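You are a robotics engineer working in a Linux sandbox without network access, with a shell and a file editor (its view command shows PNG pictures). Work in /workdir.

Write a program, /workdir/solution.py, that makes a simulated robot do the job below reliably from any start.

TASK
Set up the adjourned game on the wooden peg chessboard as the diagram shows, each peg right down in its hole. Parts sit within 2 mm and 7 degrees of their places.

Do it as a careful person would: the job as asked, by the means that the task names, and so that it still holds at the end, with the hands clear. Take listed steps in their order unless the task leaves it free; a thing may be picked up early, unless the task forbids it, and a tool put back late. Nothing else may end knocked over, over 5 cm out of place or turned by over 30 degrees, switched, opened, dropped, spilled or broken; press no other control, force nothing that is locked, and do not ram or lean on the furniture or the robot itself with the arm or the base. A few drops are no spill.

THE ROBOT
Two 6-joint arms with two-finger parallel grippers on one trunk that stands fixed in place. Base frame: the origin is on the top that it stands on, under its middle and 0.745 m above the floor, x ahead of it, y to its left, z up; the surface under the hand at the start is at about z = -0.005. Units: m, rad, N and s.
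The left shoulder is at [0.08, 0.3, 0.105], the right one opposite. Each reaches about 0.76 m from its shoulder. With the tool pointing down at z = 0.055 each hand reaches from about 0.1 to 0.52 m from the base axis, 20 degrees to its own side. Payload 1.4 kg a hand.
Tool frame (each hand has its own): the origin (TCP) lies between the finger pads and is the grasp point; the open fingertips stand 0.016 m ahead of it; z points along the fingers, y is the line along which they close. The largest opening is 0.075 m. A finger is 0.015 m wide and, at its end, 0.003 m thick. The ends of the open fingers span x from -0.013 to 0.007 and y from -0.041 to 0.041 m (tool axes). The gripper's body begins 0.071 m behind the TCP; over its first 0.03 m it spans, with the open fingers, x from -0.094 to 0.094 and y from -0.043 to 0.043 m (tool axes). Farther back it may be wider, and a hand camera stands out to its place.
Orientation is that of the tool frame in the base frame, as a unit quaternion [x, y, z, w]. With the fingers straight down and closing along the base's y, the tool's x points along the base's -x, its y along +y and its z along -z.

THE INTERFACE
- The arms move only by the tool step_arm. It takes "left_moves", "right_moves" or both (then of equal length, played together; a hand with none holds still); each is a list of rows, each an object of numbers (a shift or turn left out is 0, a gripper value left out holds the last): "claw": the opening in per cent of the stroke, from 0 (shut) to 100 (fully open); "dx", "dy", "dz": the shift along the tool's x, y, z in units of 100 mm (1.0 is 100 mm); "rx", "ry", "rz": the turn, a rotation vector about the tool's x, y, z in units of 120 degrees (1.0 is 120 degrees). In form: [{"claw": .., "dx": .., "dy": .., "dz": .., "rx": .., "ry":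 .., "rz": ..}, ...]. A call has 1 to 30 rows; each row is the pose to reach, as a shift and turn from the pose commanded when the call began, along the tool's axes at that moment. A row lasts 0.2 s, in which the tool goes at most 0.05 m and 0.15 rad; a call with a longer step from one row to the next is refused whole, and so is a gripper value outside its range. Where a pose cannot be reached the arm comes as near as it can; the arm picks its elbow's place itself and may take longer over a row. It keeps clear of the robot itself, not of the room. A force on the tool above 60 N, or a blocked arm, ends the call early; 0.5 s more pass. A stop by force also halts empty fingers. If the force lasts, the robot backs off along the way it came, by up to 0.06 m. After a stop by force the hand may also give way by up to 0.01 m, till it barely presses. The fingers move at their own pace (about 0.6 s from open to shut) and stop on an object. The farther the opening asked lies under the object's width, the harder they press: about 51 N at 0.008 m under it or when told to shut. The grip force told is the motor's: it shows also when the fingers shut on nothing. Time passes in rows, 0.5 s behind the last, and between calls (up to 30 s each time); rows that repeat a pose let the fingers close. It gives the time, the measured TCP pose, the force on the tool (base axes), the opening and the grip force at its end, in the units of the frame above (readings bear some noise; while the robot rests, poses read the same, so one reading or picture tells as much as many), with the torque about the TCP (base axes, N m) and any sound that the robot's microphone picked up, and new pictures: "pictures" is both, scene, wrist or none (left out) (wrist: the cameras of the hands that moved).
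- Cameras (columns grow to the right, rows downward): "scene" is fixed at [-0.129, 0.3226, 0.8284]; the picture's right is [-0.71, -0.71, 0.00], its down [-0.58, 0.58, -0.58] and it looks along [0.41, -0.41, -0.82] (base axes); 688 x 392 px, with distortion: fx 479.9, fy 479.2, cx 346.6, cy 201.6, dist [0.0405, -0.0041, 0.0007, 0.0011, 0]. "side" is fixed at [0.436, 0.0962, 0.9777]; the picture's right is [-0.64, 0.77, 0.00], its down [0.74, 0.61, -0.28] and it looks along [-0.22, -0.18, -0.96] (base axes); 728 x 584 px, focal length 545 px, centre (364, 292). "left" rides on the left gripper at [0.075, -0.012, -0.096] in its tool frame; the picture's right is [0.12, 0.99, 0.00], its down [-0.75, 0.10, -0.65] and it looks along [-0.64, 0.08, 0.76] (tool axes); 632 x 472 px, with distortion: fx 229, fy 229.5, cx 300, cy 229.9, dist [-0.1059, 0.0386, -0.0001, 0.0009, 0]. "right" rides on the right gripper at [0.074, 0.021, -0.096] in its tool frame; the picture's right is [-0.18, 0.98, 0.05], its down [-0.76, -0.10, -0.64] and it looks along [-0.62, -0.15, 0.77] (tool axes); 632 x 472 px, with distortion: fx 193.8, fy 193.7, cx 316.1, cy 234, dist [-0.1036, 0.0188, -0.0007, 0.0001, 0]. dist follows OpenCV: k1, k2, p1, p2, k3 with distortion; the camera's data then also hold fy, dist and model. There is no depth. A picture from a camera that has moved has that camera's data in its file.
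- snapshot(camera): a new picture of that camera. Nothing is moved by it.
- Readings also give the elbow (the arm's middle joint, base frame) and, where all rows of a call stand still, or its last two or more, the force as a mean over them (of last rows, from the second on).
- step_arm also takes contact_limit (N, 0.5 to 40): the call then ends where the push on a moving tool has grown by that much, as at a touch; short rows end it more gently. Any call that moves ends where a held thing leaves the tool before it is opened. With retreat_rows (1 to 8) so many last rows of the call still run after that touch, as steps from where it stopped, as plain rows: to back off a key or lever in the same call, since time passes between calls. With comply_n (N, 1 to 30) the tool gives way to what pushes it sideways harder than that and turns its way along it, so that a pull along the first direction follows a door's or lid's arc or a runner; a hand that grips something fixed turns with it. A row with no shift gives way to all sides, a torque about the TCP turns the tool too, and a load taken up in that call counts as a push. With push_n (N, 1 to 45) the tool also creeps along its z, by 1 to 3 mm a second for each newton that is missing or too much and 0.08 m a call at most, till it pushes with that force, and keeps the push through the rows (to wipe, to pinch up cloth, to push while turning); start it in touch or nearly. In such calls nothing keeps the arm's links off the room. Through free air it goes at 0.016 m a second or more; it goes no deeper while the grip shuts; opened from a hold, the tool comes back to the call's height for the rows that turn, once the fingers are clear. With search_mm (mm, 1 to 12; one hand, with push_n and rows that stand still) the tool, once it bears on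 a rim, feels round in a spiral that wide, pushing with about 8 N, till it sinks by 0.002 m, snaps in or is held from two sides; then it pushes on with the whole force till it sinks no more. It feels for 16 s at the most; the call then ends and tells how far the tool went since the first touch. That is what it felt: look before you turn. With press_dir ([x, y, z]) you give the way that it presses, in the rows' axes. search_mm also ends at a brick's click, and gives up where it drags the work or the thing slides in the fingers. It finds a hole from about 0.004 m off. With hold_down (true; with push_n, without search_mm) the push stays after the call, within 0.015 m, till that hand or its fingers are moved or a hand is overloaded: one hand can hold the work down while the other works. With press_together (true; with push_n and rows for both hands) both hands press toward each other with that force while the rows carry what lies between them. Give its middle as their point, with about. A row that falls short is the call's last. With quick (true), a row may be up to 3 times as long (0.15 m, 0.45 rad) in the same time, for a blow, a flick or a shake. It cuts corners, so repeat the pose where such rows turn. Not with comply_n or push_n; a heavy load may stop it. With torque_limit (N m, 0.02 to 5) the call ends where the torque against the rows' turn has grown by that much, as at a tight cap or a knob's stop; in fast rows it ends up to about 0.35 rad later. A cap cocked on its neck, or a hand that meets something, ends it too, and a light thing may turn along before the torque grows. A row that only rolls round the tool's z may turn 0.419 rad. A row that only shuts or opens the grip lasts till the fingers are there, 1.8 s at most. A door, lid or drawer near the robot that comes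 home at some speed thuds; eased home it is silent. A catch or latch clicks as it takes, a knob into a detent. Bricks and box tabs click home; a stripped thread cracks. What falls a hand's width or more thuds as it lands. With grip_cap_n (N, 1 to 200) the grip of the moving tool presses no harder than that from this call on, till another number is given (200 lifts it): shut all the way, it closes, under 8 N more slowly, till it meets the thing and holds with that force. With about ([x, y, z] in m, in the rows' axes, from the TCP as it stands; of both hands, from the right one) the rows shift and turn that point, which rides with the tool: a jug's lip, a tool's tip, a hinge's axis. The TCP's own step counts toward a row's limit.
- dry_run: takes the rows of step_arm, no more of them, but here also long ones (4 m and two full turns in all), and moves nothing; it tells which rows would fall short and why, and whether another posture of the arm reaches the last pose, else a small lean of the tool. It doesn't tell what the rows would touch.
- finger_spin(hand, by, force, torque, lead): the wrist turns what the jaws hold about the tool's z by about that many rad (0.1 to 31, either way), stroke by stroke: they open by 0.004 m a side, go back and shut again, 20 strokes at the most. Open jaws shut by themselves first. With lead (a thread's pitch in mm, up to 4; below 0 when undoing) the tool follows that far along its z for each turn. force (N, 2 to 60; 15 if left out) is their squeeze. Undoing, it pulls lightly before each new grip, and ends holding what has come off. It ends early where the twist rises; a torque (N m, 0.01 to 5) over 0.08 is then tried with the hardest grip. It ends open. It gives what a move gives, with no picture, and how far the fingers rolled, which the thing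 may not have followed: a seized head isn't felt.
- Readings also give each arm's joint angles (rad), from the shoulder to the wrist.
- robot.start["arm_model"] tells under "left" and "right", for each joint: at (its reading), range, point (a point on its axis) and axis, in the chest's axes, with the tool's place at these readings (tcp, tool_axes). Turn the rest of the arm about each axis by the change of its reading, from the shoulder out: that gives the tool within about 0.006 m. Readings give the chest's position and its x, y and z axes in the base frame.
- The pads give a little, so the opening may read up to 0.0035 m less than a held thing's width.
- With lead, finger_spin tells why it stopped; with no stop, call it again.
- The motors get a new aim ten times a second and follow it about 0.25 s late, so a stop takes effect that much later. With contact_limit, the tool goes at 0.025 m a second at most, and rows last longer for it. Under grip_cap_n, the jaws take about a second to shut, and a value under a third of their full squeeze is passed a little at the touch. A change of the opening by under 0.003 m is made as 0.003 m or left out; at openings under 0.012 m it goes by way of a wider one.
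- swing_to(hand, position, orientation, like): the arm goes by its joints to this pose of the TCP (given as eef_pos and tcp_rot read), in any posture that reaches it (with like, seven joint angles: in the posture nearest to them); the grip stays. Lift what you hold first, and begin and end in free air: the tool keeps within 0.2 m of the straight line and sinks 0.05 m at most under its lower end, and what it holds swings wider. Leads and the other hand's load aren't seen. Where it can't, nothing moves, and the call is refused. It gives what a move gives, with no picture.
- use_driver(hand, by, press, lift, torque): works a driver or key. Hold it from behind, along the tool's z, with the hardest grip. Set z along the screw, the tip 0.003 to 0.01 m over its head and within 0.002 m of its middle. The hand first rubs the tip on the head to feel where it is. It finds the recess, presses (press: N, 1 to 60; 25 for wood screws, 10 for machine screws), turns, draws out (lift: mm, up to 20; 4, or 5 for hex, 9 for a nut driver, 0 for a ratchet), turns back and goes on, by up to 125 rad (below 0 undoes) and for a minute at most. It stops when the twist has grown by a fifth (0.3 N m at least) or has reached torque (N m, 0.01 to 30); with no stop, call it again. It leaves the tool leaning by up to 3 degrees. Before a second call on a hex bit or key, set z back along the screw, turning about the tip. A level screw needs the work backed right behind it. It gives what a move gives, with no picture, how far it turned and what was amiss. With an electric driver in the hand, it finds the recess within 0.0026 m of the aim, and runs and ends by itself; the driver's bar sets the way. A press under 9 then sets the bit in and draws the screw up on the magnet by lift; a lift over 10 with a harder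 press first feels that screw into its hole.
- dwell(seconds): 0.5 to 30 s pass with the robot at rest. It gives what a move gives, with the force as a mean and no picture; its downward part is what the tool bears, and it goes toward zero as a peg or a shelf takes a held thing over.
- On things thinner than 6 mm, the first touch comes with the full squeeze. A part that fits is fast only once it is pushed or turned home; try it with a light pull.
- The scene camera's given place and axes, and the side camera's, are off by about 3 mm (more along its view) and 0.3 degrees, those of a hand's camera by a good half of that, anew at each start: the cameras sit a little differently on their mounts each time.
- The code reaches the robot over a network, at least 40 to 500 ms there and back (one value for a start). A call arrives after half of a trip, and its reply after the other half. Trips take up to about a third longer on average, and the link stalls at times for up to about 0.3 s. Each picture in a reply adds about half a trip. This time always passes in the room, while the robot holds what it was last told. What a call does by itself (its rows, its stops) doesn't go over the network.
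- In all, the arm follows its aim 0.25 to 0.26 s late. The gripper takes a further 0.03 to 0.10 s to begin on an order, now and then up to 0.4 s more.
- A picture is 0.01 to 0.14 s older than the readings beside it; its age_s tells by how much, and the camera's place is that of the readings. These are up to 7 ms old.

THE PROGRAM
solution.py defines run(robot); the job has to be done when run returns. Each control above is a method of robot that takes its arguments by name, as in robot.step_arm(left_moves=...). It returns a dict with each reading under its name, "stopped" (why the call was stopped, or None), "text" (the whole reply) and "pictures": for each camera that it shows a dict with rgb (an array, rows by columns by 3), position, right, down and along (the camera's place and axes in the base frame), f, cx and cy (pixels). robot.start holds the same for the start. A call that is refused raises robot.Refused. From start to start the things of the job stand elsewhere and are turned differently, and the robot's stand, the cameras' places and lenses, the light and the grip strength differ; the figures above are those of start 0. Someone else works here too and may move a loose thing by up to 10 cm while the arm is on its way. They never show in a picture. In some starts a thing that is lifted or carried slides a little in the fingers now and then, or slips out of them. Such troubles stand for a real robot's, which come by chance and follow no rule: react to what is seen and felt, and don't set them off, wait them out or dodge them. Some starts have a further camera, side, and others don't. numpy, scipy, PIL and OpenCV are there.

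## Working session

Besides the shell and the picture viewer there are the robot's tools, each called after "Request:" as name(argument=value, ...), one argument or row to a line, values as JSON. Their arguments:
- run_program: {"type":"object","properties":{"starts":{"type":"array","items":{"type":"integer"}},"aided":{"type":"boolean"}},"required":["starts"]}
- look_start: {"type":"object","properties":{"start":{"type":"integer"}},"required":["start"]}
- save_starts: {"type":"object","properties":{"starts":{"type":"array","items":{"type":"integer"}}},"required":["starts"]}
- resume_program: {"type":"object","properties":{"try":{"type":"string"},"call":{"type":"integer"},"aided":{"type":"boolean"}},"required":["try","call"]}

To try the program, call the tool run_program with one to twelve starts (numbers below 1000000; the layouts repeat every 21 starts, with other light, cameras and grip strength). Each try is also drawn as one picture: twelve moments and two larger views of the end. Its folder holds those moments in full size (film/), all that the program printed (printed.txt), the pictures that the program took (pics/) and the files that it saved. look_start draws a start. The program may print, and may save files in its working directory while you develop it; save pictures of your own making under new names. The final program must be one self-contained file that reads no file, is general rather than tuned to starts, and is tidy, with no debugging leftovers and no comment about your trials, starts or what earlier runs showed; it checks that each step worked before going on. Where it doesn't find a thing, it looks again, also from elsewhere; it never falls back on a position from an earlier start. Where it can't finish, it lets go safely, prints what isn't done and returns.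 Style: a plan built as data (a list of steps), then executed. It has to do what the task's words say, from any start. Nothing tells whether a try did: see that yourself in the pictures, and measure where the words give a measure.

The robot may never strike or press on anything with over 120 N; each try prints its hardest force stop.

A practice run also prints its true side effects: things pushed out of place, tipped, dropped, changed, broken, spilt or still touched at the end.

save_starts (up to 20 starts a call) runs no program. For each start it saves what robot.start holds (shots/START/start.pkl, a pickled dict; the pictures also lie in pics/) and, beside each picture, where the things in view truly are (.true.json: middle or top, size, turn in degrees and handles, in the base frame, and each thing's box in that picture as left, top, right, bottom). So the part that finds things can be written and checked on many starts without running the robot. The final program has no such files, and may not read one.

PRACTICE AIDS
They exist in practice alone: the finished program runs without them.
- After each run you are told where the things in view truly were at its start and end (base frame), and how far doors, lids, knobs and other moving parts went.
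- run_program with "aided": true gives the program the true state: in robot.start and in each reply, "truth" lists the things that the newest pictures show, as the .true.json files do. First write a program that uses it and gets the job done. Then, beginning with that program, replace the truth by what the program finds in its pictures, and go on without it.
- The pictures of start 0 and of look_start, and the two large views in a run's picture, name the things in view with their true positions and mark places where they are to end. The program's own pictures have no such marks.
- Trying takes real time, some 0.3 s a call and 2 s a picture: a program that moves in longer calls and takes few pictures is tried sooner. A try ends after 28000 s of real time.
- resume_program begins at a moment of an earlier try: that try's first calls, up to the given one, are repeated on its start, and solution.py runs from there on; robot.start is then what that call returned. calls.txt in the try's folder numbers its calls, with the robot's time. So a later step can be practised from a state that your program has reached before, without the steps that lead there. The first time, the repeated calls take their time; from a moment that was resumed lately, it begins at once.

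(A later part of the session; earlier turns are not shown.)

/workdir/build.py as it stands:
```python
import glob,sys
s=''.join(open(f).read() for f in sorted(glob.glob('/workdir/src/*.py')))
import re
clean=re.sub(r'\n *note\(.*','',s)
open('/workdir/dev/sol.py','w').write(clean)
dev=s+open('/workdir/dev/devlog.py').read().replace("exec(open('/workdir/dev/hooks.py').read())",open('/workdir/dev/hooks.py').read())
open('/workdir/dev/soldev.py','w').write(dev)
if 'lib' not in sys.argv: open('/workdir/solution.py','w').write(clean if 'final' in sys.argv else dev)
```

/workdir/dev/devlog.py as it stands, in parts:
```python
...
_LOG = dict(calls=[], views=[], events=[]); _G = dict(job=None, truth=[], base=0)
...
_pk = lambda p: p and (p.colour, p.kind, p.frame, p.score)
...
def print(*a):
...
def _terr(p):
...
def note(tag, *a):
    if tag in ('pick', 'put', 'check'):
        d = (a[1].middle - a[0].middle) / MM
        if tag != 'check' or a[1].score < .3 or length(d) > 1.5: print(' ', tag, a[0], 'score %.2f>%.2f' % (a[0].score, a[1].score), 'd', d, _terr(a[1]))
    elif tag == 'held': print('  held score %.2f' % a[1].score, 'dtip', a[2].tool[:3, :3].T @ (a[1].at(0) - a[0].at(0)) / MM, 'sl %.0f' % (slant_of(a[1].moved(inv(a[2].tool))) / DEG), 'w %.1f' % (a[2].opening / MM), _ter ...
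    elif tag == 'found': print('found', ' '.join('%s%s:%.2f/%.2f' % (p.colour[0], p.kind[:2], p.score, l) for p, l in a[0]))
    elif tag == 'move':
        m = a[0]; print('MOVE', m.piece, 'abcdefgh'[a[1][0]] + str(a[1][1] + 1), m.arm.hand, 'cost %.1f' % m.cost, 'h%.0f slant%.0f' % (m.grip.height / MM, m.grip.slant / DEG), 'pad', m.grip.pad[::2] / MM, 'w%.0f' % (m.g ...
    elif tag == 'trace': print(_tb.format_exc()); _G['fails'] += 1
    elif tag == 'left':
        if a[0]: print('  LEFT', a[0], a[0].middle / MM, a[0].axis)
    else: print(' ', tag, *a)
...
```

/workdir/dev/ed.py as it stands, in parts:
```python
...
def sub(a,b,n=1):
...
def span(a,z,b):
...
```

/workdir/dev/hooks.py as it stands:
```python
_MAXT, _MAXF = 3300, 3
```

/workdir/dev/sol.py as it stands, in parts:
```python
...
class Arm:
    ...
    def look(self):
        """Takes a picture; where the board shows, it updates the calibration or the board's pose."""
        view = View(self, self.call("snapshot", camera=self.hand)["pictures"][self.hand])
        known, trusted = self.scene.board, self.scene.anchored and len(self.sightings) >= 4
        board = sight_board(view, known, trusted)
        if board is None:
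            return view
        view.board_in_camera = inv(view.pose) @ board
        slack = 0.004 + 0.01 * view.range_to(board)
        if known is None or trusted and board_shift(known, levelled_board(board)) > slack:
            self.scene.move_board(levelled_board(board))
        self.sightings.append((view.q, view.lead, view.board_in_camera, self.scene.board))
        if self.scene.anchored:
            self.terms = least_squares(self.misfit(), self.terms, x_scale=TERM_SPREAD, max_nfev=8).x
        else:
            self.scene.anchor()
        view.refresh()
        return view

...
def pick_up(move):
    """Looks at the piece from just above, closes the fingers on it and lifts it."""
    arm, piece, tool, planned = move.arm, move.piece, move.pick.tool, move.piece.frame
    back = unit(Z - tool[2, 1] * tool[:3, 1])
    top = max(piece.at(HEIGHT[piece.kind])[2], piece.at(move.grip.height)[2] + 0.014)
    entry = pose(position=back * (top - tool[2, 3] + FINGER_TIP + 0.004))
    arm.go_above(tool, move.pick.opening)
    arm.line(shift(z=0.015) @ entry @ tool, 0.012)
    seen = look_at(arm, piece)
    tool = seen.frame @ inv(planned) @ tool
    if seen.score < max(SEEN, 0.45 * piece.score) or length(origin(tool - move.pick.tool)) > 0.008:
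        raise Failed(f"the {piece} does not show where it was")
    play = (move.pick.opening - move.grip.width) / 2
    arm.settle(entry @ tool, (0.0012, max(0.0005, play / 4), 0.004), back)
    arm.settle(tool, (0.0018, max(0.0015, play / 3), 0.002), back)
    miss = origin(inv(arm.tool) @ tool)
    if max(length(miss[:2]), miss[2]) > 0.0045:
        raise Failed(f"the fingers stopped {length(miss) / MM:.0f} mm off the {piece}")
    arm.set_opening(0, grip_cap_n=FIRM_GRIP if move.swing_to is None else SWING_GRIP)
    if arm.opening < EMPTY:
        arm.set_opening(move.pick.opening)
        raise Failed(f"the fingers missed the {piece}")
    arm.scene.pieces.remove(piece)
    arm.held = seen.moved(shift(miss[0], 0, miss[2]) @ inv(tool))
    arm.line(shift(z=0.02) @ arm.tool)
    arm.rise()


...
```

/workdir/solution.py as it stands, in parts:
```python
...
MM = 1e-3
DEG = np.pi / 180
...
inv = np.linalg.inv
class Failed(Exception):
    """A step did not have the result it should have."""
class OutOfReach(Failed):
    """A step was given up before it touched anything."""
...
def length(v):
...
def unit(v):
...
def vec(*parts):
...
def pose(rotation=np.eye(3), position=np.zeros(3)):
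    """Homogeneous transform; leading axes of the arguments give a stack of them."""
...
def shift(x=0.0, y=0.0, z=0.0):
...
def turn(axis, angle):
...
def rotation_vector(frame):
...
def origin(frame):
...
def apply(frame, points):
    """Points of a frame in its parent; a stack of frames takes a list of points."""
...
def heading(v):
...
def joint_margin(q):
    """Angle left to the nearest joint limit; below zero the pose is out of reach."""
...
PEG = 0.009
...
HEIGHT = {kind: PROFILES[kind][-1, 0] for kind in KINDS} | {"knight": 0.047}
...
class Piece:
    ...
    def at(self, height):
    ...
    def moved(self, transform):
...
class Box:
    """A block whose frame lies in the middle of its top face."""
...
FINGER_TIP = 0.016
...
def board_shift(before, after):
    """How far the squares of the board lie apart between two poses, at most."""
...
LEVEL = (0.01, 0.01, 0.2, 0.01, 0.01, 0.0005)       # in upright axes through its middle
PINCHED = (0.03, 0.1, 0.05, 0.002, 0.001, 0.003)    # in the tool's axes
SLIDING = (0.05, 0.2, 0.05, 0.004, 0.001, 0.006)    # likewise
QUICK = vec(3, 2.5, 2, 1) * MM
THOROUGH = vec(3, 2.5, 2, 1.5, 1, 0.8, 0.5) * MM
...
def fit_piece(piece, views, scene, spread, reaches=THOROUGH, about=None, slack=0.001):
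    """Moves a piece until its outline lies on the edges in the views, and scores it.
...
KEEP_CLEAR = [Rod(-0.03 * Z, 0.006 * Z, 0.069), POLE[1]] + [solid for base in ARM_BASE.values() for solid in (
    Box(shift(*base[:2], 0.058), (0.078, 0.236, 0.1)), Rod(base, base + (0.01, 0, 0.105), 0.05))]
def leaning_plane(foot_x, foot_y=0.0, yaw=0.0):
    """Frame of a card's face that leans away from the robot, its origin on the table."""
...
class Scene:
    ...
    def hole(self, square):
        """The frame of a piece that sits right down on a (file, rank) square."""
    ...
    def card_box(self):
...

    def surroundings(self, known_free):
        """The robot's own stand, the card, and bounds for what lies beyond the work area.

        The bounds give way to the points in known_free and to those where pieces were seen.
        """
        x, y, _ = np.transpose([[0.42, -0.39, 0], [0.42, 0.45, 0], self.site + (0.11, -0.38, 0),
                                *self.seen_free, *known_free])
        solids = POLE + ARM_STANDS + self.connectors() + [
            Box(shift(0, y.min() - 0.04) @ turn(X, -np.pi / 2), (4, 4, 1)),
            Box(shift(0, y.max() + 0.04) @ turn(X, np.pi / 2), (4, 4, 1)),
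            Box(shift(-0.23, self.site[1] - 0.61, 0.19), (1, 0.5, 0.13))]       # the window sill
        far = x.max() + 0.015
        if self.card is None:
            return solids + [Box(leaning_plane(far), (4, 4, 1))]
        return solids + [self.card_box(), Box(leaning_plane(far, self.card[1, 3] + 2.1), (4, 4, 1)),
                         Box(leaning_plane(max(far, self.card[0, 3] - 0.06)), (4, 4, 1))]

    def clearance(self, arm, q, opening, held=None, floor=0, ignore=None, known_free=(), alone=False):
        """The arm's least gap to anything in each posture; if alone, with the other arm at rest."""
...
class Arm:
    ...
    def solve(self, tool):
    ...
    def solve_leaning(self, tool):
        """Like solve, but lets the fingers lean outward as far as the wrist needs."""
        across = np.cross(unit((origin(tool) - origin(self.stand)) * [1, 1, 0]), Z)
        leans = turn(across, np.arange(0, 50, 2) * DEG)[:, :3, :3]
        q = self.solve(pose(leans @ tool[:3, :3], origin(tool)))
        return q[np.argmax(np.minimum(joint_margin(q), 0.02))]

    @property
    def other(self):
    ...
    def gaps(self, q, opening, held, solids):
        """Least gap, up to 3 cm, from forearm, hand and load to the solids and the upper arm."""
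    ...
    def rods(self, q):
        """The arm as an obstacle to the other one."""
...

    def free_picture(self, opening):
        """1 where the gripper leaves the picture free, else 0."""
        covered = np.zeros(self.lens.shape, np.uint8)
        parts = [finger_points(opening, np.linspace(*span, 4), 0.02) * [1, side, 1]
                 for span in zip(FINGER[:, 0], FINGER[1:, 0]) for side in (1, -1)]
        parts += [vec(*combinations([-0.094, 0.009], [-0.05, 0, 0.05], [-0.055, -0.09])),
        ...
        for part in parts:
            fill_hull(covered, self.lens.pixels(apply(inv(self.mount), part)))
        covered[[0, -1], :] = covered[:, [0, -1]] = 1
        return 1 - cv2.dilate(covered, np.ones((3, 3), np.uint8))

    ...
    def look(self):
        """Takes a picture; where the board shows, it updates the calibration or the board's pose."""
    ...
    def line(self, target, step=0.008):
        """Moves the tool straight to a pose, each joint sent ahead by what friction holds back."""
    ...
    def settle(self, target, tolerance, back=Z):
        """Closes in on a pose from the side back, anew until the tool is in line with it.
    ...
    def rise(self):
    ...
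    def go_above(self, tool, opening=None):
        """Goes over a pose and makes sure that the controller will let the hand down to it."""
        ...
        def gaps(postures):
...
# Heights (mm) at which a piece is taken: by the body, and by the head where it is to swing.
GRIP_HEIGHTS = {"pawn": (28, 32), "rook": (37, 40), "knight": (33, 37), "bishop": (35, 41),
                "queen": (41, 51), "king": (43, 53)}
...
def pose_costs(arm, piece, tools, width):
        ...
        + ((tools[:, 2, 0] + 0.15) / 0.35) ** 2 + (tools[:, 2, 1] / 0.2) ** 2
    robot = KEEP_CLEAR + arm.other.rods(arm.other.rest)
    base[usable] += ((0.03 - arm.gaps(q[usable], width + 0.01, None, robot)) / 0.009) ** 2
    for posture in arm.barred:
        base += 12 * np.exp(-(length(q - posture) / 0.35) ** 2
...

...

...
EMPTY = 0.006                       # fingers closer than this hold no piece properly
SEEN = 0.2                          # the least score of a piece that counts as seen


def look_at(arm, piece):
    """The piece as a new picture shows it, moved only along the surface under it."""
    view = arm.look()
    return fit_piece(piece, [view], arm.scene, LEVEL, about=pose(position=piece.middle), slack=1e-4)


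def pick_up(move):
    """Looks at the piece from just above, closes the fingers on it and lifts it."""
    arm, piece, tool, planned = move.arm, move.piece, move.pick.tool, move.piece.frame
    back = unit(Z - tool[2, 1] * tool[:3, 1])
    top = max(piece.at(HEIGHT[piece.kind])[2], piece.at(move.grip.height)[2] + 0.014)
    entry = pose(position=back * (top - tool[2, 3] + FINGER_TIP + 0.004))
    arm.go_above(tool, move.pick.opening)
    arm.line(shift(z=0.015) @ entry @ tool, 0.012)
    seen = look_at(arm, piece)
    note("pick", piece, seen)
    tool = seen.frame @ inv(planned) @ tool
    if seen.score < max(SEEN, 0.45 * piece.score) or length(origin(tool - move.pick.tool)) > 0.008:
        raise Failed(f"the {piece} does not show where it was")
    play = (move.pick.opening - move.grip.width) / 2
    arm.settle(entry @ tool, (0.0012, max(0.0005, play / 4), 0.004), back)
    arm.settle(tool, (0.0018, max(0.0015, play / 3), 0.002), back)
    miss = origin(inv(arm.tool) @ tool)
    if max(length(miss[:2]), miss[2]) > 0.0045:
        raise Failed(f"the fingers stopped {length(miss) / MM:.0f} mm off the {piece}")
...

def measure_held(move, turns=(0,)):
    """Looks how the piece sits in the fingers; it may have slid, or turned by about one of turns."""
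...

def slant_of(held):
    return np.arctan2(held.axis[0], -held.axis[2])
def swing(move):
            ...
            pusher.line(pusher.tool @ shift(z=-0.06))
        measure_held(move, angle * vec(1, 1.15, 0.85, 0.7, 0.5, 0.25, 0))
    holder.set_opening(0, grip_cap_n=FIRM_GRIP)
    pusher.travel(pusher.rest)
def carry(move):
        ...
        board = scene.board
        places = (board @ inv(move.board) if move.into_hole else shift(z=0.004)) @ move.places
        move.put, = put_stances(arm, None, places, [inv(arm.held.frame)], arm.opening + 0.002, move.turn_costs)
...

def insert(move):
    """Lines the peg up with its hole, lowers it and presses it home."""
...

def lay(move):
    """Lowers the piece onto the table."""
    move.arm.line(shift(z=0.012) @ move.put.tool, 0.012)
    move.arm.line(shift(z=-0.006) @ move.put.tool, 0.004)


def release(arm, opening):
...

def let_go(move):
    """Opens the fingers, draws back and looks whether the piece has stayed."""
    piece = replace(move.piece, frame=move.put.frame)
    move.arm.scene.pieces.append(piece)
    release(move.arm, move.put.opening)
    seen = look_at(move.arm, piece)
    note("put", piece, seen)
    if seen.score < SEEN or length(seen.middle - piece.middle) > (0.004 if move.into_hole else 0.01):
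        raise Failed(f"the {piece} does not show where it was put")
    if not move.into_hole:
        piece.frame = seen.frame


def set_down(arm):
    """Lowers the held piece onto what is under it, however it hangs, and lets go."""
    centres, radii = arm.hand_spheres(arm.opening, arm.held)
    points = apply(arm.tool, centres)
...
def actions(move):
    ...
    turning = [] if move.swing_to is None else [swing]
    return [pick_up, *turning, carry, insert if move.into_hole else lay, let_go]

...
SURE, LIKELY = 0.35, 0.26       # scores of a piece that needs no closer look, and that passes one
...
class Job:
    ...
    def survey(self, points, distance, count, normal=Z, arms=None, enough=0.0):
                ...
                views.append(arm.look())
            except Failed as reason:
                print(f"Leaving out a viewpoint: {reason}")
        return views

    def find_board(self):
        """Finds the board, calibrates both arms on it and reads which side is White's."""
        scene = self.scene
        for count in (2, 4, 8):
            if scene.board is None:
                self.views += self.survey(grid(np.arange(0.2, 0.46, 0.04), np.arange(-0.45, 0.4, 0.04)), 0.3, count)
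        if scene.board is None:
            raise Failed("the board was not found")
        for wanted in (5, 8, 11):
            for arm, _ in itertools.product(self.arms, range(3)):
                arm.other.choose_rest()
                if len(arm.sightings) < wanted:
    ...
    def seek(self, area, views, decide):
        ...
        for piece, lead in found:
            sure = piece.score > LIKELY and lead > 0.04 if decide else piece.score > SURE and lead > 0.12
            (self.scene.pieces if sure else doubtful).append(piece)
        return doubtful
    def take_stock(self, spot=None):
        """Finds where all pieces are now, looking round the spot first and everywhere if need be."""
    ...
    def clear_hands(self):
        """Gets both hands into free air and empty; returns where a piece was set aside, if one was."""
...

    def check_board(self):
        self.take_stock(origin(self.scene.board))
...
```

```bash
cd /workdir/dev && cat > e1.py <<'E'
from ed import *
# --- fits
sub('''PINCHED = (0.03, 0.1, 0.05, 0.002, 0.001, 0.003)    # in the tool's axes
SLIDING = (0.05, 0.2, 0.05, 0.004, 0.001, 0.006)    # likewise
''','''PINCHED = (0.02, 0.02, 0.03, 0.002, 0.001, 0.001)   # in the tool's axes
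SLIDING = (0.03, 0.2, 0.03, 0.005, 0.001, 0.005)    # likewise
''')
sub('"pawn": (28, 32)','"pawn": (30, 32)')
# --- arm
sub('''        return q[np.argmax(np.minimum(joint_margin(q), 0.02))]
''','''        return q[np.argmax(np.minimum(joint_margin(q * [0, 1, 1, 1, 0, 0]), 0.02))]
''')
sub('''    def free_picture(self, opening):
        """1 where the gripper leaves the picture free, else 0."""
''','''    def free_picture(self, opening, gripper=np.eye(4)):
        """1 where a gripper at this pose in the tool's frame leaves the picture free, else 0."""
''')
sub('apply(inv(self.mount), part)','apply(inv(self.mount) @ gripper, part)')
# --- scene
sub('''    def surroundings(self, known_free):
''','''    def side_card(self, edge=-np.inf):
        """Where a second card may lean, to the left of the diagram and of y = edge."""
        return Box(leaning_plane(0.445, max(edge, self.site[1] + 0.29) + 2), (4, 4, 1))

    def surroundings(self, known_free):
''')
sub('''        return solids + [self.card_box(), Box(leaning_plane(far, self.card[1, 3] + 2.1), (4, 4, 1)),
''','''        return solids + [self.card_box(), self.side_card(y[x > 0.425].max(initial=-1) + 0.06),
''')
sub('''    robot = KEEP_CLEAR + arm.other.rods(arm.other.rest)
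    base[usable] += ((0.03 - arm.gaps(q[usable], width + 0.01, None, robot)) / 0.009) ** 2
''','''    for solids, scale in (KEEP_CLEAR + arm.other.rods(arm.other.rest), 0.009), ([arm.scene.side_card()], 0.018):
        base[usable] += ((0.03 - arm.gaps(q[usable], width + 0.01, None, solids)) / scale) ** 2
''')
# --- job
sub('''            sure = piece.score > LIKELY and lead > 0.04 if decide else piece.score > SURE and lead > 0.12
''','''            plain = piece.score > SURE + 0.15 * (piece.kind == "knight") and lead > 0.12
            sure = plain or decide and piece.score > LIKELY and lead > 0.04
''')
sub('> 99:','> 3.5:')
span('''            except Failed as reason:
                print(f"Trying anew''','''    def check_board''','''            except Failed as reason:
                if isinstance(reason, OutOfReach) and not move.arm.held:
                    print(f"Planning anew: {reason}")
                    continue
                print(f"Trying anew: {reason}")
                self.failures += 1
                move.arm.barred.append(move.arm.solve(move.pick.tool))
                spot = origin(move.arm.tool)
                aside = self.clear_hands()
                self.take_stock(None if self.failures == before + 2 else spot if aside is None else aside)
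            else:
                if not move.into_hole:      # it may have rolled
                    self.take_stock(origin(move.arm.tool))

''')
# --- handling
span('''def pick_up(move):''','''    play = (move.pick''','''def pick_up(move):
    """Looks at the piece from just above, closes the fingers on it and lifts it."""
    arm, piece, tool, planned = move.arm, move.piece, move.pick.tool, move.piece.frame
    back = unit(Z - tool[2, 1] * tool[:3, 1])
    top = max(piece.at(HEIGHT[piece.kind])[2], piece.at(move.grip.height)[2] + 0.014)
    entry = pose(position=back * (top - tool[2, 3] + FINGER_TIP + 0.004))
    arm.go_above(tool, move.pick.opening)
    arm.line(shift(z=0.015) @ entry @ tool, 0.012)
    seen = look_at(arm, piece)
    note("pick", piece, seen)
    if seen.score < max(SEEN, 0.45 * piece.score) or length(seen.middle - piece.middle) > 0.008:
        raise Failed(f"the {piece} does not show where it was")
    tool = seen.frame @ inv(planned) @ tool
    if length(rotation_vector(inv(planned) @ seen.frame)) > 15 * DEG or joint_margin(arm.solve(tool)) < 0:
        piece.frame = seen.frame
        arm.rise()
        raise OutOfReach(f"the {piece} is turned otherwise than it looked")
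''')
span('''def look_at(arm, piece):''','''def pick_up''','''def look_at(arm, piece):
    """The piece as a new picture shows it, moved only along the surface under it."""
    view = arm.look()
    rolls = np.arange(0, 360, 30 if piece.kind == "knight" and piece.upright else 360) * DEG
    fits = [fit_piece(replace(piece, frame=piece.frame @ turn(Z, roll)), [view], arm.scene, LEVEL,
                      about=pose(position=piece.middle), slack=1e-4) for roll in rolls]
    return max(fits, key=lambda fit: fit.score + 0.1 * (fit is fits[0]))


''')
span('''def measure_held(move''','''def slant_of''','''def fit_held(move, view, spread, turns=(0,), across=(0,), along=(0,)):
    """The held piece's best fit, tried turned about the grip and shifted along the tool's x and z."""
    held, tool, scene = move.arm.held, move.arm.tool, move.arm.scene
    pivot = pose(position=held.at(move.grip.height))
    fits = [fit_piece(held.moved(tool @ shift(x, 0, z) @ pivot @ turn(Y, angle) @ inv(pivot)), [view], scene,
                      spread, about=tool @ shift(x, 0, z) @ pivot, slack=1e-4)
            for angle, x, z in itertools.product(turns, across, along)]
    return max(fits, key=lambda fit: fit.score).moved(inv(tool))


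def measure_held(move):
    """Looks how the piece sits in the fingers; it may have slid or turned."""
    view = move.arm.look()
    seen = fit_held(move, view, PINCHED, across=(0, -0.004, 0.004))
    if seen.score < 0.4:
        turned = fit_held(move, view, PINCHED, np.arange(-32, 33, 8) * DEG, along=(0, 0.008))
        seen = turned if turned.score > seen.score + 0.12 else seen
    note("held", move.arm, seen)
    if seen.score > SEEN:
        move.arm.held = seen
    return view


def measure_slant(move, turns):
    """Looks with the other hand's camera by about which of turns the piece has swung."""
    holder = move.arm
    view = holder.other.look()
    view.free *= holder.other.free_picture(holder.opening, inv(view.tool) @ holder.tool)
    seen = fit_held(move, view, SLIDING, turns, (0, -0.005, 0.005), (0, -0.005, 0.005))
    note("side", move.arm, seen)
    if seen.score < SEEN:
        seen = fit_held(move, holder.look(), SLIDING, turns)
    holder.held = seen


''')
sub('''        measure_held(move, angle * vec(1, 1.15, 0.85, 0.7, 0.5, 0.25, 0))
''','''        measure_slant(move, np.arange(0, angle - 20 * DEG, -12 * DEG))
''')
span('''def insert(move):''','''def lay(move):''','''def lower(arm, tool, lowest):
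    """Lowers the hand past a pose until the piece bears on something; returns how far past."""
    depth = -np.inf
    for goal in np.arange(0.003, lowest, 0.003):
        arm.line(shift(z=-goal) @ tool, 0.004)
        before, depth = depth, tool[2, 3] - arm.tool[2, 3]
        if depth < min(goal - 0.003, before + 0.001):
            return depth
    raise Failed(f"the {arm.held} met no bottom")


def sight_seat(move, board):
    """Hovers over the hole and returns the frame that the piece is to have in it."""
    arm = move.arm
    arm.line(shift(z=0.028) @ move.put.tool, 0.012)
    view = measure_held(move)
    here = arm.scene.board if view.board_in_camera is None else view.pose @ view.board_in_camera
    if board_shift(board, here) > 0.008:
        raise Failed("the board has moved")
    seat = here @ inv(board) @ move.put.frame
    return seat @ turn(Z, heading((inv(seat) @ move.put.tool @ arm.held.frame)[:3, 0]))


def feel_board(arm, seat):
    """Sets the peg on the board beside its hole, which tells how far from the camera the piece is."""
    tool = shift(z=PEG + 0.006) @ seat @ inv(arm.held.frame)
    sight = arm.held.at(PEG) - origin(arm.mount)
    sides = pose(position=np.outer([0.008, -0.008], unit(np.cross(tool[:3, :3] @ sight, Z)))) @ tool
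    tool = sides[arm.scene.clearance(arm, arm.solve(sides), arm.opening).argmax()]
    arm.line(shift(z=0.005) @ tool)
    lower(arm, tool, 0.028)
    height = arm.held.moved(arm.tool).at(0)[2] - seat[2, 3] - PEG
    arm.held = arm.held.moved(pose(position=-height * sight / (arm.tool[2, :3] @ sight)))
    note("felt", round(height / MM, 1))
    arm.line(shift(z=0.008) @ arm.tool)


def insert(move):
    """Lines the peg up with its hole, tries round about where it misses, and presses it home."""
    arm, board = move.arm, move.arm.scene.board
    for offsets in HOLE_SEARCH:
        seat = sight_seat(move, board)
        feel_board(arm, seat)
        for x, y in offsets:
            tool = shift(z=PEG) @ seat @ inv(arm.held.frame)
            tool = pose(position=apply(turn(Z, heading(tool[:3, 0])), vec(x, y, 0) * MM)) @ tool
            arm.settle(shift(z=0.003) @ tool, (0.0008, 0.0008, np.inf))
            depth = lower(arm, tool, PEG + 0.013)
            note("down", (x, y), round(depth / MM, 1), origin(arm.tool - tool) / MM)
            if depth > 0.003:
                arm.line(shift(z=-PEG - 0.008) @ tool, 0.004)
                note("press", origin(arm.tool - tool) / MM)
                if tool[2, 3] - arm.tool[2, 3] > PEG - 0.0025:
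                    return
            arm.line(shift(z=depth + 0.009) @ arm.tool)
    raise Failed(f"the peg of the {arm.held} did not find its hole")


''')
span('''def let_go(move):''','''def set_down''','''def let_go(move):
    """Opens the fingers and draws back."""
    move.piece = replace(move.piece, frame=move.put.frame)
    move.arm.scene.pieces.append(move.piece)
    release(move.arm, move.put.opening)


def check_seat(move):
    """Looks whether the piece has stayed in its hole."""
    seen = look_at(move.arm, move.piece)
    note("put", move.piece, seen)
    if seen.score < SEEN or length(seen.middle - move.piece.middle) > 0.004:
        raise Failed(f"the {move.piece} does not show where it was put")


''')
sub('''    move.arm.line(shift(z=-0.006) @ move.put.tool, 0.004)
''','''    move.arm.line(shift(z=-0.002 - LAYING_GAP) @ move.put.tool, 0.004)
    move.put.frame = shift(z=-LAYING_GAP) @ move.put.frame
''')
sub('else shift(z=0.004)) @ move.places','else shift(z=LAYING_GAP)) @ move.places')
sub('''    return [pick_up, *turning, carry, insert if move.into_hole else lay, let_go]''',
'''    placing = [insert, let_go, check_seat] if move.into_hole else [lay, let_go]
    return [pick_up, *turning, carry, *placing]''')
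sub('''SEEN = 0.2                          # the least score of a piece that counts as seen
''','''SEEN = 0.2                          # the least score of a piece that counts as seen
LAYING_GAP = 0.004                  # room for the fingertips under a piece that is to be laid down
# Rounds of offsets (mm, toward the camera and across) at which the peg tries for its hole.
HOLE_SEARCH = [[(0, 0)], [(0, 0), (3.5, 0), (-3.5, 0)],
               [(2, 3), (-2, 3), (-2, -3), (2, -3), (7, 0), (-7, 0)]]
''')
s=open('devlog.py').read()
i=s.index("    elif tag == 'held'"); j=s.index("    elif tag == 'found'")
s=s[:i]+'''    elif tag in ('held', 'side'):
        _LOG['views'][-1].update(fit=_pk(a[1].moved(a[0].tool)), prior=_pk(a[0].held.moved(a[0].tool)), holder=(a[0].tool, a[0].opening))
        print(' ', tag, 'score %.2f' % a[1].score, 'dtip', (a[1].at(0) - a[0].held.at(0)) / MM, 'sl %.0f' % (slant_of(a[1]) / DEG), 'w %.1f' % (a[0].opening / MM), _terr(a[1].moved(a[0].tool)))
'''+s[j:]
open('devlog.py','w').write(s)
E
python e1.py && cd .. && python build.py && python -c "import ast;ast.parse(open('solution.py').read())" && echo ok
```

```text
ok
```

```bash
cd /workdir/dev && cat > e2.py <<'E'
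from ed import *
sub('''    seat = here @ inv(board) @ move.put.frame
    return seat @ turn(Z, heading((inv(seat) @ move.put.tool @ arm.held.frame)[:3, 0]))
''','''    return here @ inv(board) @ move.put.frame
''')
sub('arm.held = seen.moved(shift(miss[0], 0, miss[2]) @ inv(tool))','arm.held = replace(seen, frame=shift(miss[0], 0, miss[2]) @ inv(move.grip.tool))')
sub('PINCHED = (0.02, 0.02, 0.03,','PINCHED = (0.02, 0.02, 0.01,')
sub('''        known, trusted = self.scene.board, self.scene.anchored and len(self.sightings) >= 4
''','''        self.q, known, trusted = view.q, self.scene.board, self.scene.anchored and len(self.sightings) >= 4
''')
E
python e2.py; cat > hooks.py <<'E'
_MAXT, _MAXF = 1200, 3
ROUNDS = 1
_sp = setting_plan
def setting_plan(job): return [s for s in _sp(job) if any(k in s.name for k in ('queen', 'king', 'red knight'))]
E
cd .. && python build.py
```

```text
(no output)
```

Request:
run_program(
  starts=[7,9],
  aided=true,
)

```text
start 7: the program ran to its end; ended at 816 s after 484 calls; force stops 0; side effects: none; picture: runs/020_start7/film.png
truly, at the start (base frame, m): wooden peg chessboard middle [0.341, -0.028, 0.01], turned -86.0 degrees; cream peg king middle [0.13, 0.047, 0.007], turned 110.0 degrees; cream peg queen middle [0.149, 0.109, 0.008], turned 53.0 degrees; cream peg rook middle [0.187, 0.225, 0.022], turned -55.0 degrees; cream peg bishop middle [0.254, 0.238, 0.025], turned 0.0 degrees; cream peg knight middle [0.179, -0.023, 0.023], turned -146.0 degrees; cream peg pawn middle [0.451, 0.181, 0.019], turned 29.0 degrees; cream peg pawn middle [0.389, 0.258, 0.019], turned -56.0 degrees; cream peg pawn middle [0.361, 0.153, 0.024], turned 158.0 degrees; red peg king middle [0.174, -0.111, 0.007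], turned -31.0 degrees; red peg queen middle [0.292, -0.355, 0.008], turned 4.0 degrees; red peg rook middle [0.108, -0.13, 0.022], turned 12.0 degrees; red peg bishop middle [0.232, -0.233, 0.007], turned 91.0 degrees; red peg knight middle [0.394, -0.364, 0.023], turned -14.0 degrees; red peg pawn middle [0.344, -0.332, 0.019], turned 173.0 degrees; red peg pawn middle [0.389, -0.3, 0.019], turned 83.0 degrees
truly, at the end (base frame, m): wooden peg chessboard middle [0.341, -0.028, 0.01], turned -86.0 degrees; cream peg king middle [0.254, -0.099, 0.044], turned 49.0 degrees; cream peg queen middle [0.302, -0.018, 0.041], turned 44.0 degrees; cream peg rook middle [0.187, 0.225, 0.022], turned -55.0 degrees; cream peg bishop middle [0.254, 0.238, 0.025], turned 0.0 degrees; cream peg knight middle [0.179, -0.023, 0.023], turned -146.0 degrees; cream peg pawn middle [0.451, 0.181, 0.019], turned 29.0 degrees; cream peg pawn middle [0.389, 0.258, 0.019], turned -56.0 degrees; cream peg pawn middle [0.361, 0.153, 0.024], turned 158.0 degrees; red peg king middle [0.438, -0.113, 0.044], turned 140.0 degrees; red peg queen middle [0.404, 0.015, 0.041], turned -167.0 degrees; red peg rook middle [0.108, -0.13, 0.022], turned 12.0 degrees; red peg bishop middle [0.232, -0.233, 0.007], turned 91.0 degrees; red peg knight middle [0.382, -0.064, 0.036], turned -86.0 degrees; red peg pawn middle [0.344, -0.332, 0.019], turned 173.0 degrees; red peg pawn middle [0.389, -0.3, 0.019], turned 83.0 degrees
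c484 v72 Not done: cream pawn on a4, red pawn on a6, cream bishop on b3, red bishop on c5, cream rook on e1, cream knight on e5, cream pawn on f2, red rook on f8, red pawn on g7, cream pawn on h3, red pawn on h5
c484 v72 real 765 cpu 102 MB 514

start 9: the program ran to its end; ended at 1132 s after 746 calls; force stops 0; side effects: none; picture: runs/020_start9/film.png
truly, at the start (base frame, m): wooden peg chessboard middle [0.324, -0.013, 0.005], turned -96.0 degrees; cream peg king middle [0.089, 0.011, 0.002], turned 37.0 degrees; cream peg queen middle [0.144, 0.288, 0.002], turned -176.0 degrees; cream peg rook middle [0.419, 0.141, 0.016], turned -164.0 degrees; cream peg bishop middle [0.3, 0.261, 0.008], turned -173.0 degrees; cream peg knight middle [0.53, 0.18, 0.017], turned 107.0 degrees; cream peg pawn middle [0.411, 0.206, 0.013], turned -117.0 degrees; cream peg pawn middle [0.125, 0.149, 0.013], turned -15.0 degrees; cream peg pawn middle [0.363, 0.261, 0.013], turned 36.0 degrees; red peg king middle [0.257, -0.255, 0.002], turned 103.0 degrees; red peg queen middle [0.414, -0.232, 0.002], turned -80.0 degrees; red peg rook middle [0.366, -0.338, 0.016], turned 125.0 degrees; red peg bishop middle [0.266, -0.339, 0.02], turned 139.0 degrees; red peg knight middle [0.414, -0.185, 0.017], turned 44.0 degrees; red peg pawn middle [0.118, -0.136, 0.013], turned -121.0 degrees; red peg pawn middle [0.186, -0.239, 0.013], turned -96.0 degrees
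truly, at the end (base frame, m): wooden peg chessboard middle [0.324, -0.013, 0.005], turned -96.0 degrees; cream peg king middle [0.226, -0.067, 0.039], turned 153.0 degrees; cream peg queen middle [0.171, 0.103, 0.003], turned 150.0 degrees; cream peg rook middle [0.419, 0.141, 0.016], turned -164.0 degrees; cream peg bishop middle [0.3, 0.261, 0.008], turned -173.0 degrees; cream peg knight middle [0.53, 0.18, 0.017], turned 107.0 degrees; cream peg pawn middle [0.411, 0.206, 0.013], turned -117.0 degrees; cream peg pawn middle [0.125, 0.149, 0.013], turned -15.0 degrees; cream peg pawn middle [0.363, 0.261, 0.013], turned 36.0 degrees; red peg king middle [0.404, -0.113, 0.039], turned 128.0 degrees; red peg queen middle [0.393, 0.019, 0.035], turned 26.0 degrees; red peg rook middle [0.366, -0.338, 0.016], turned 125.0 degrees; red peg bishop middle [0.266, -0.339, 0.02], turned 139.0 degrees; red peg knight middle [0.358, -0.056, 0.03], turned -97.0 degrees; red peg pawn middle [0.118, -0.136, 0.013], turned -121.0 degrees; red peg pawn middle [0.186, -0.239, 0.013], turned -96.0 degrees
c219 v45 REFUSED swing_to it found no way there; nothing moved
c220 v45 Trying anew: the left arm did not get where it was sent
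c243 v50 REFUSED swing_to it found no way there; nothing moved
c270 v53 Trying anew: stopped in row 10 (left hand): the held thing left the tool; the commanded pose is now the measured one
c273 v53 Freeing the left hand: the cream queen slipped from the fingers
c482 v77 Trying anew: the peg of the cream queen did not find its hole
c746 v108 Not done: cream pawn on a4, red pawn on a6, cream bishop on b3, red bishop on c5, cream queen on d3, cream rook on e1, cream knight on e5, cream pawn on f2, red rook on f8, red pawn on g7, cream pawn on h3, red pawn on h5
c746 v108 real 1073 cpu 155 MB 587
```

```bash
cd /workdir; for s in 7 9; do echo == $s; sed 's/  */ /g; s/\[ /[/g; s/ \]/]/g' runs/020_start$s/notes.txt | cut -c1-135; done
```

```text
== 7
c56 v13 board -0.52 [np.float64(1.16), np.float64(1.11)]
c121 v33 found cpa:0.54/0.68 cpa:0.63/0.59 cpa:0.53/0.65 rpa:0.77/0.58 rpa:0.71/0.53 rpa:0.76/0.55 cbi:0.58/0.39 rbi:0.60/0.49 rqu:0.67
c138 v37 found ckn:0.37/1.00 rkn:0.44/1.00
c138 v37 MOVE red knight f6 right cost 3.3 h33 slant10 pad [-1. 7.] w11 open 25 at [404.6 -351.7 22.9]
c143 v38 pick red knight score 0.44>0.54 d [-1.2 0.7 -0.1] yaw 72 err[-0.3 0.8 -1.2] tilt 3/0
c148 v38 grip [-1. 1.1 -1.1] 8.9
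c154 v39 held score 0.53 dtip [-1.1 0.2 -0.3] sl 10 w 8.9 yaw 0 err[-0.5 -0.2 -3.1] tilt 1/1
c156 v40 held score 0.53 dtip [-0.2 0.1 -0.] sl 10 w 8.9 yaw 0 err[-1.5 0.1 -2.8] tilt 1/2
c161 v40 felt -1.8
c177 v40 down (0, 0) 8.7 [0.5 -1.7 -8.7]
c178 v40 press [0.4 -1.7 -8.9]
c183 v41 put red knight score 0.44>0.41 d [-0.3 0.3 -0.1] yaw 0 err[0.4 0.1 -0.6] tilt 0/0
c183 v41 MOVE cream queen d3 left cost 3.9 h51 slant-100 pad [-1. 10.] w14 open 28 swing at [143.6 112.9 9.3]
c190 v42 pick cream queen score 0.45>0.71 d [-0.5 1.1 -0.] err[-2. -0.1 0.3] tilt 93/93
c195 v42 grip [-0.8 0.2 -0.5] 13.8
c200 v43 held score 0.60 dtip [-0.7 0.5 -1.6] sl -101 w 13.8 err[0.3 1.2 -0.2] tilt 87/85
c209 v43 pushed [1.7 -3.2 -1.] [-0.2 1.1 2.6]
c212 v44 side score 0.52 dtip [-43.4 0.4 61.9] sl -8 w 13.8 err[-1.1 -1.7 -0.] tilt 46/38
c219 v45 held score 0.35 dtip [0.4 5.2 -0.4] sl -8 w 13.8 err[0.8 -0.8 -1.9] tilt 3/7
c221 v46 held score 0.42 dtip [0. 0.9 -0.2] sl -8 w 13.8 err[1.4 -0.2 -1.6] tilt 5/8
c226 v46 felt -1.1
c234 v46 down (0, 0) 9.3 [0. -0.8 -9.3]
c235 v46 press [-0.2 -0.8 -9.]
c240 v47 put cream queen score 0.45>0.26 d [0.4 -1.5 0.] err[-0.4 -1.3 -0.5] tilt 0/0
c240 v47 MOVE red queen c7 right cost 12.9 h51 slant-120 pad [2.5 12.5] w14 open 28 swing at [302.2 -345.8 8.9]
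c247 v48 pick red queen score 0.67>0.72 d [0.7 -0.6 -0.1] err[1.4 -0.8 -0.3] tilt 93/93
c252 v48 grip [-0.4 0.6 0.3] 14.1
c257 v49 held score 0.53 dtip [-2.2 -1.7 -0.5] sl -120 w 14.1 err[0.3 -0.9 -0.6] tilt 102/99
c266 v49 pushed [-0.1 0.1 2.1] [0.8 -2.5 5.4]
c269 v50 side score 0.45 dtip [-31.3 -1.4 74.8] sl -14 w 14.1 err[-0.6 -0.9 -1.4] tilt 44/41
c276 v51 held score 0.55 dtip [-1.2 -0.3 0.9] sl -14 w 13.9 err[-0.1 1. -0.5] tilt 7/8
c278 v52 held score 0.53 dtip [-0.4 -0.5 0.3] sl -14 w 13.9 err[-0.7 1.6 -1.9] tilt 3/4
c283 v52 felt -1.7
c293 v52 down (0, 0) 8.6 [-0.7 0. -8.6]
c294 v52 press [-0.5 -0.2 -8.9]
c299 v53 put red queen score 0.67>0.54 d [-0.1 0.9 -0.] err[-1. 1.4 -0.5] tilt 0/0
c299 v53 MOVE cream king g1 left cost 5.0 h53 slant-90 pad [-1. 10.] w14 open 28 swing at [126.7 51.3 8.1]
c306 v54 pick cream king score 0.47>0.69 d [0.1 -0. -0.] err[-1.2 -0.2 0.] tilt 94/94
c314 v54 grip [-0.2 -0.9 -1.9] 12.5
c319 v55 held score 0.58 dtip [0.3 -1.7 -1.4] sl -91 w 12.5 err[0.2 0.8 0.1] tilt 82/82
c328 v55 pushed [0.2 -2.7 -2.3] [-1.1 0.1 3.7]
c331 v56 side score 0.60 dtip [-36.9 -0.1 51.6] sl -20 w 12.5 err[-0.6 -1.7 0.3] tilt 47/46
c338 v57 held score 0.58 dtip [2.7 1.6 -0.4] sl -20 w 12.6 err[-0.8 -0.4 -0.5] tilt 1/1
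c340 v58 held score 0.57 dtip [-0.4 0.1 -0.4] sl -19 w 12.6 err[-0.3 -0.7 -0.5] tilt 1/1
c344 v58 felt 0.5
c355 v58 down (0, 0) 9.9 [0.8 -0.6 -9.9]
c356 v58 press [0.3 -0.7 -10.2]
c361 v59 put cream king score 0.47>0.54 d [0.3 -0.3 0.1] err[1.1 -0.5 0.1] tilt 0/0
c361 v59 MOVE red king h8 right cost 12.2 h43 slant90 pad [-1. 10.] w14 open 28 stopover at [176.2 -105.7 6.7]
c368 v60 pick red king score 0.70>0.68 d [0.8 1.1 -0.1] err[0.6 0.6 -1.3] tilt 94/94
c373 v60 grip [-1.5 0.1 -1.2] 13.4
c408 v66 check red rook score 0.65>0.65 d [-0.3 -0.4 1.7] err[-0.9 -1.2 -0.5] tilt 1/0
c408 v66 check red king score 0.70>0.70 d [0.9 -1.4 -0.5] err[0.3 -1.2 -0.1] tilt 93/94
c408 v66 found 
c408 v66 MOVE red king h8 right cost 4.6 h53 slant-100 pad [-1. 10.] w14 open 28 swing at [171.9 -180.5 7.9]
c413 v67 pick red king score 0.70>0.68 d [0.6 -0.8 -0.2] err[0.9 -2. -0.3] tilt 93/94
c418 v67 grip [-0.8 0.5 0.4] 12.6
c423 v68 held score 0.50 dtip [0.6 -0.1 -0.7] sl -101 w 12.6 err[-1. 0.4 -1.3] tilt 88/87
c432 v68 pushed [0.8 3.3 -2.6] [-1.9 -1.7 0.9]
c435 v69 side score 0.53 dtip [-38. -0.8 60.3] sl -15 w 12.6 err[-1.5 -0.9 -1.1] tilt 46/42
c442 v70 held score 0.61 dtip [0.3 -2.5 0.4] sl -16 w 12.6 err[0.7 0.2 -0.7] tilt 2/4
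c444 v71 held score 0.69 dtip [-0. -0.3 0.4] sl -15 w 12.5 err[1.7 0.8 -1.6] tilt 4/5
c449 v71 felt -1.3
c472 v71 down (0, 0) 9.4 [-0.3 0.4 -9.4]
c473 v71 press [-0.2 0.7 -9.6]
c478 v72 put red king score 0.70>0.59 d [0.3 -0.9 -0.] err[0.4 -0.3 -0.] tilt 0/0
c484 v72 Not done: cream pawn on a4, red pawn on a6, cream bishop on b3, red bishop on c5, cream rook on e1, cream knight on e5, cream 
c484 v72 real 765 cpu 102 MB 514
== 9
c56 v13 board -0.56 [np.float64(1.15), np.float64(0.94)]
c124 v33 found cpa:0.52/0.56 cpa:0.48/0.56 cpa:0.50/0.60 rpa:0.70/0.59 rpa:0.63/0.60 rpa:0.69/0.65 cbi:0.54/0.64 rbi:0.56/0.53 rqu:0.49
c140 v37 found ckn:0.48/0.55 rkn:0.40/1.00
c140 v37 MOVE red knight f6 right cost 5.4 h33 slant-10 pad [-1. 7.] w11 open 25 at [405.4 -193.8 22.2]
c145 v38 pick red knight score 0.40>0.54 d [0.4 0.6 -0.1] yaw 140 err[1.8 1.3 -0.9] tilt 1/0
c150 v38 grip [-0.1 0.4 -1.] 8.6
c156 v39 held score 0.61 dtip [-1.7 0.2 0.2] sl -10 w 8.6 yaw 30 err[0.3 -2.3 -2.2] tilt 1/1
c158 v40 held score 0.61 dtip [0.2 0.2 -0.2] sl -10 w 8.6 yaw 29 err[1.2 -1.6 -1.7] tilt 1/1
c163 v40 felt -2.0
c170 v40 down (0, 0) 8.7 [0.1 0.4 -8.7]
c171 v40 press [0.2 0.4 -9.2]
c176 v41 put red knight score 0.40>0.57 d [-0.1 -0.5 -0.1] yaw 30 err[0.7 -0.3 0.4] tilt 0/0
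c176 v41 MOVE red knight f6 right cost 0.1 h33 slant-10 pad [-1. 7.] w11 open 25 at [353.5 -63.4 36.5]
c181 v42 pick red knight score 0.40>0.40 d [-0.4 0.5 -0.] yaw 30 err[0.3 0.6 0.5] tilt 0/0
c186 v42 grip [-0.9 -0.4 -1.4] 9.0
c192 v43 held score 0.49 dtip [-0.1 0.3 0.1] sl -10 w 9.0 yaw 0 err[0.1 0. 0.4] tilt 1/1
c194 v44 held score 0.51 dtip [-0.4 -0.1 0.2] sl -10 w 9.0 yaw -1 err[0.4 1. -0.3] tilt 1/1
c199 v44 felt -0.8
c209 v44 down (0, 0) 8.8 [0. 0. -8.8]
c210 v44 press [0.1 0.4 -9.3]
c215 v45 put red knight score 0.40>0.44 d [0.2 0.6 -0.] yaw -1 err[0.9 0.7 0.5] tilt 0/0
c215 v45 MOVE cream queen d3 left cost 14.2 h51 slant-70 pad [-4. 11.] w14 open 28 swing at [148.8 286.9 9.9]
c219 v45 REFUSED swing_to it found no way there; nothing moved
c220 v45 Trying anew: the left arm did not get where it was sent
c243 v50 REFUSED swing_to it found no way there; nothing moved
c244 v51 found 
c244 v51 MOVE cream queen d3 left cost 14.5 h51 slant-90 pad [-4. 11.] w14 open 22 swing at [147.9 287.6 10.1]
c252 v52 pick cream queen score 0.52>0.53 d [-0.9 -0.7 -0.1] err[-4.7 -1.3 2.] tilt 92/93
c257 v52 grip [-0.5 -0.1 0.5] 14.0
c262 v53 held score 0.48 dtip [0.4 -2. -1.8] sl -91 w 14.0 err[-0.4 0.1 0.8] tilt 83/84
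c270 v53 Trying anew: stopped in row 10 (left hand): the held thing left the tool; the commanded pose is now the measured one
c273 v53 Freeing the left hand: the cream queen slipped from the fingers
c330 v70 check red pawn score 0.63>0.69 d [0.5 -0.3 -1.5] err[180.3 -65.6 -2.4] tilt 1/0
c330 v70 check cream knight score 0.48>0.50 d [0.3 0.3 -2.] yaw -157 err[-0.9 2.5 -1.] tilt 2/0
c330 v70 found cqu:0.38/0.52
c330 v70 MOVE cream queen d3 right cost 10.7 h51 slant-120 pad [-1. 10.] w14 open 28 swing at [95. -61.9 9.2]
c335 v71 pick cream queen score 0.38>0.49 d [0.8 -1. -0.] err[1.1 -3. 0.2] tilt 93/93
c340 v71 grip [0.1 -0.2 -0.8] 13.7
c345 v72 held score 0.70 dtip [0.5 -0.6 -0.6] sl -120 w 13.7 err[-0.5 -3.8 0.4] tilt 101/100
c354 v72 pushed [0.8 7. -5.6] [1. -0.8 2.4]
c357 v73 side score 0.60 dtip [-35. 0.2 77.6] sl -14 w 13.7 err[-0.1 -1. 0.8] tilt 45/38
c364 v74 held score 0.18 dtip [3.7 -4.7 -0.3] sl -14 w 13.7 err[0.2 0.5 -0.5] tilt 3/8
c366 v75 held score 0.16 dtip [3.2 -4.7 -0.3] sl -14 w 13.7 err[0.6 0.2 -0.8] tilt 3/9
c371 v75 felt -0.4
c382 v75 down (0, 0) 0.4 [-0.5 -0.5 -0.4]
c385 v76 held score 0.17 dtip [2.8 -4.2 -0.1] sl -14 w 13.7 err[0.6 0.7 0.1] tilt 3/10
c390 v76 felt -0.4
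c398 v76 down (0, 0) -0.0 [0.3 0.3 0.]
c403 v76 down (3.5, 0) 0.2 [0. -1.1 -0.2]
c423 v76 down (-3.5, 0) 0.2 [-0.5 0.8 -0.2]
c426 v77 held score 0.14 dtip [0.3 -0.1 -0.] sl -14 w 13.3 err[-1.3 5.4 0.2] tilt 1/12
c430 v77 felt 0.1
c441 v77 down (2, 3) 0.5 [0.6 1. -0.5]
c449 v77 down (-2, 3) 0.6 [0.7 1.1 -0.6]
c457 v77 down (-2, -3) 0.8 [-0.2 0.3 -0.8]
c468 v77 down (2, -3) 0.9 [-0.8 -0.5 -0.9]
c473 v77 down (7, 0) 0.8 [-0.2 0.9 -0.8]
c481 v77 down (-7, 0) 0.6 [0.6 0.2 -0.6]
c482 v77 Trying anew: the peg of the cream queen did not find its hole
c517 v83 found cqu:0.65/1.00
c517 v83 LEFT cream queen [170. 100.7 9.3] [0.5 0.8 -0.1]
c517 v83 MOVE red queen c7 right cost 12.7 h41 slant90 pad [-1. 10.] w14 open 28 stopover at [403.4 -242. 6.2]
c522 v84 pick red queen score 0.59>0.61 d [2.4 1. 0.] err[3.5 0.5 -1.8] tilt 93/93
c527 v84 grip [-0.2 1.2 -0.9] 13.0
c560 v90 check red queen score 0.59>0.64 d [-1. -1.2 -0.6] err[-0. -1.2 -0.] tilt 93/93
c560 v90 found 
c560 v90 MOVE red queen c7 left cost 4.8 h51 slant-100 pad [-1. 10.] w14 open 28 swing at [149.8 20.8 8.]
c567 v91 pick red queen score 0.64>0.72 d [0.5 -0.8 -0.1] err[0.4 -2. -0.2] tilt 93/93
c572 v91 grip [-0.1 0.5 -0.1] 13.7
c577 v92 held score 0.48 dtip [-0.7 0.8 -1.8] sl -100 w 13.7 err[0.9 -0.3 -0.2] tilt 87/87
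c586 v92 pushed [-0.1 -5.8 -4.4] [-0.9 -0.1 2.7]
c589 v93 side score 0.39 dtip [-36.2 1. 57.7] sl -16 w 13.7 err[0. -0.7 0.2] tilt 45/40
c596 v94 held score 0.54 dtip [0. 3.9 0.4] sl -16 w 13.7 err[1.3 0. -0.8] tilt 3/5
c598 v95 held score 0.65 dtip [-0.1 0.3 -0.] sl -16 w 13.7 err[0.4 -0.1 -0.3] tilt 4/6
c603 v95 felt -0.7
c616 v95 down (0, 0) 8.5 [0.7 -0.7 -8.5]
c617 v95 press [0.4 -0.8 -8.9]
c622 v96 put red queen score 0.64>0.57 d [1. 0.6 0.] err[0.7 0.6 0.5] tilt 0/0
c622 v96 MOVE cream king g1 left cost 8.6 h53 slant-90 pad [-1. 10.] w14 open 28 swing at [85.6 10.6 8.8]
c627 v97 pick cream king score 0.54>0.67 d [0.2 0.1 -0.1] err[-0.7 -2.6 0.8] tilt 93/94
c632 v97 grip [-0.7 -0.9 -1.7] 13.0
c637 v98 held score 0.50 dtip [0.9 -1.1 -1.7] sl -91 w 13.0 err[0.5 0.1 0.7] tilt 81/82
c646 v98 pushed [-0.1 0.9 1.2] [-0.3 5.1 8.9]
c649 v99 side score 0.62 dtip [-51.8 -1. 55.2] sl -1 w 13.0 err[-0.1 -1.2 0.4] tilt 49/49
c656 v100 held score 0.47 dtip [-0.4 0.6 -0.5] sl 0 w 12.6 err[0.9 -1.9 -0.] tilt 4/5
c658 v101 held score 0.57 dtip [0. -0.1 -0.5] sl 1 w 12.6 err[0.3 -2.6 0.8] tilt 2/1
c662 v101 felt 0.7
c669 v101 down (0, 0) 8.5 [0.4 0.6 -8.5]
c670 v101 press [-1.2 -0.1 -9.1]
c675 v102 put cream king score 0.54>0.53 d [-0.4 0.2 0.2] err[0.3 -1. 0.2] tilt 0/0
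c675 v102 MOVE red king h8 right cost 20.5 h53 slant-100 pad [-4. 12.5] w14 open 16 swing at [245.9 -259.6 7.]
c682 v103 pick red king score 0.50>0.56 d [1.8 0.3 0.1] err[3.2 -0.6 -0.9] tilt 93/94
c693 v103 grip [-1.3 0.4 -1.] 13.0
c698 v104 held score 0.39 dtip [-0.2 -0. -0.1] sl -100 w 13.0 err[0.7 -1.5 -0.7] tilt 87/88
c707 v104 pushed [2.1 0.2 4.] [0.7 -2.8 6.3]
c710 v105 side score 0.59 dtip [-47. 0.6 63.] sl -4 w 13.0 err[0.2 -1. -0.5] tilt 47/46
c717 v106 held score 0.67 dtip [-0.6 -0.8 -0.3] sl -4 w 12.6 err[1.9 0.4 -1.1] tilt 0/0
c719 v107 held score 0.55 dtip [-0.2 -0. -0.] sl -4 w 12.6 err[1.9 0.7 -0.6] tilt 0/1
c724 v107 felt -1.7
c734 v107 down (0, 0) 8.9 [0.2 0.4 -8.9]
c735 v107 press [0.4 0.2 -9.3]
c740 v108 put red king score 0.50>0.54 d [0.6 0.4 -0.] err[1.6 0.4 -0.] tilt 0/0
c746 v108 Not done: cream pawn on a4, red pawn on a6, cream bishop on b3, red bishop on c5, cream queen on d3, cream rook on e1, cream 
c746 v108 real 1073 cpu 155 MB 587
```

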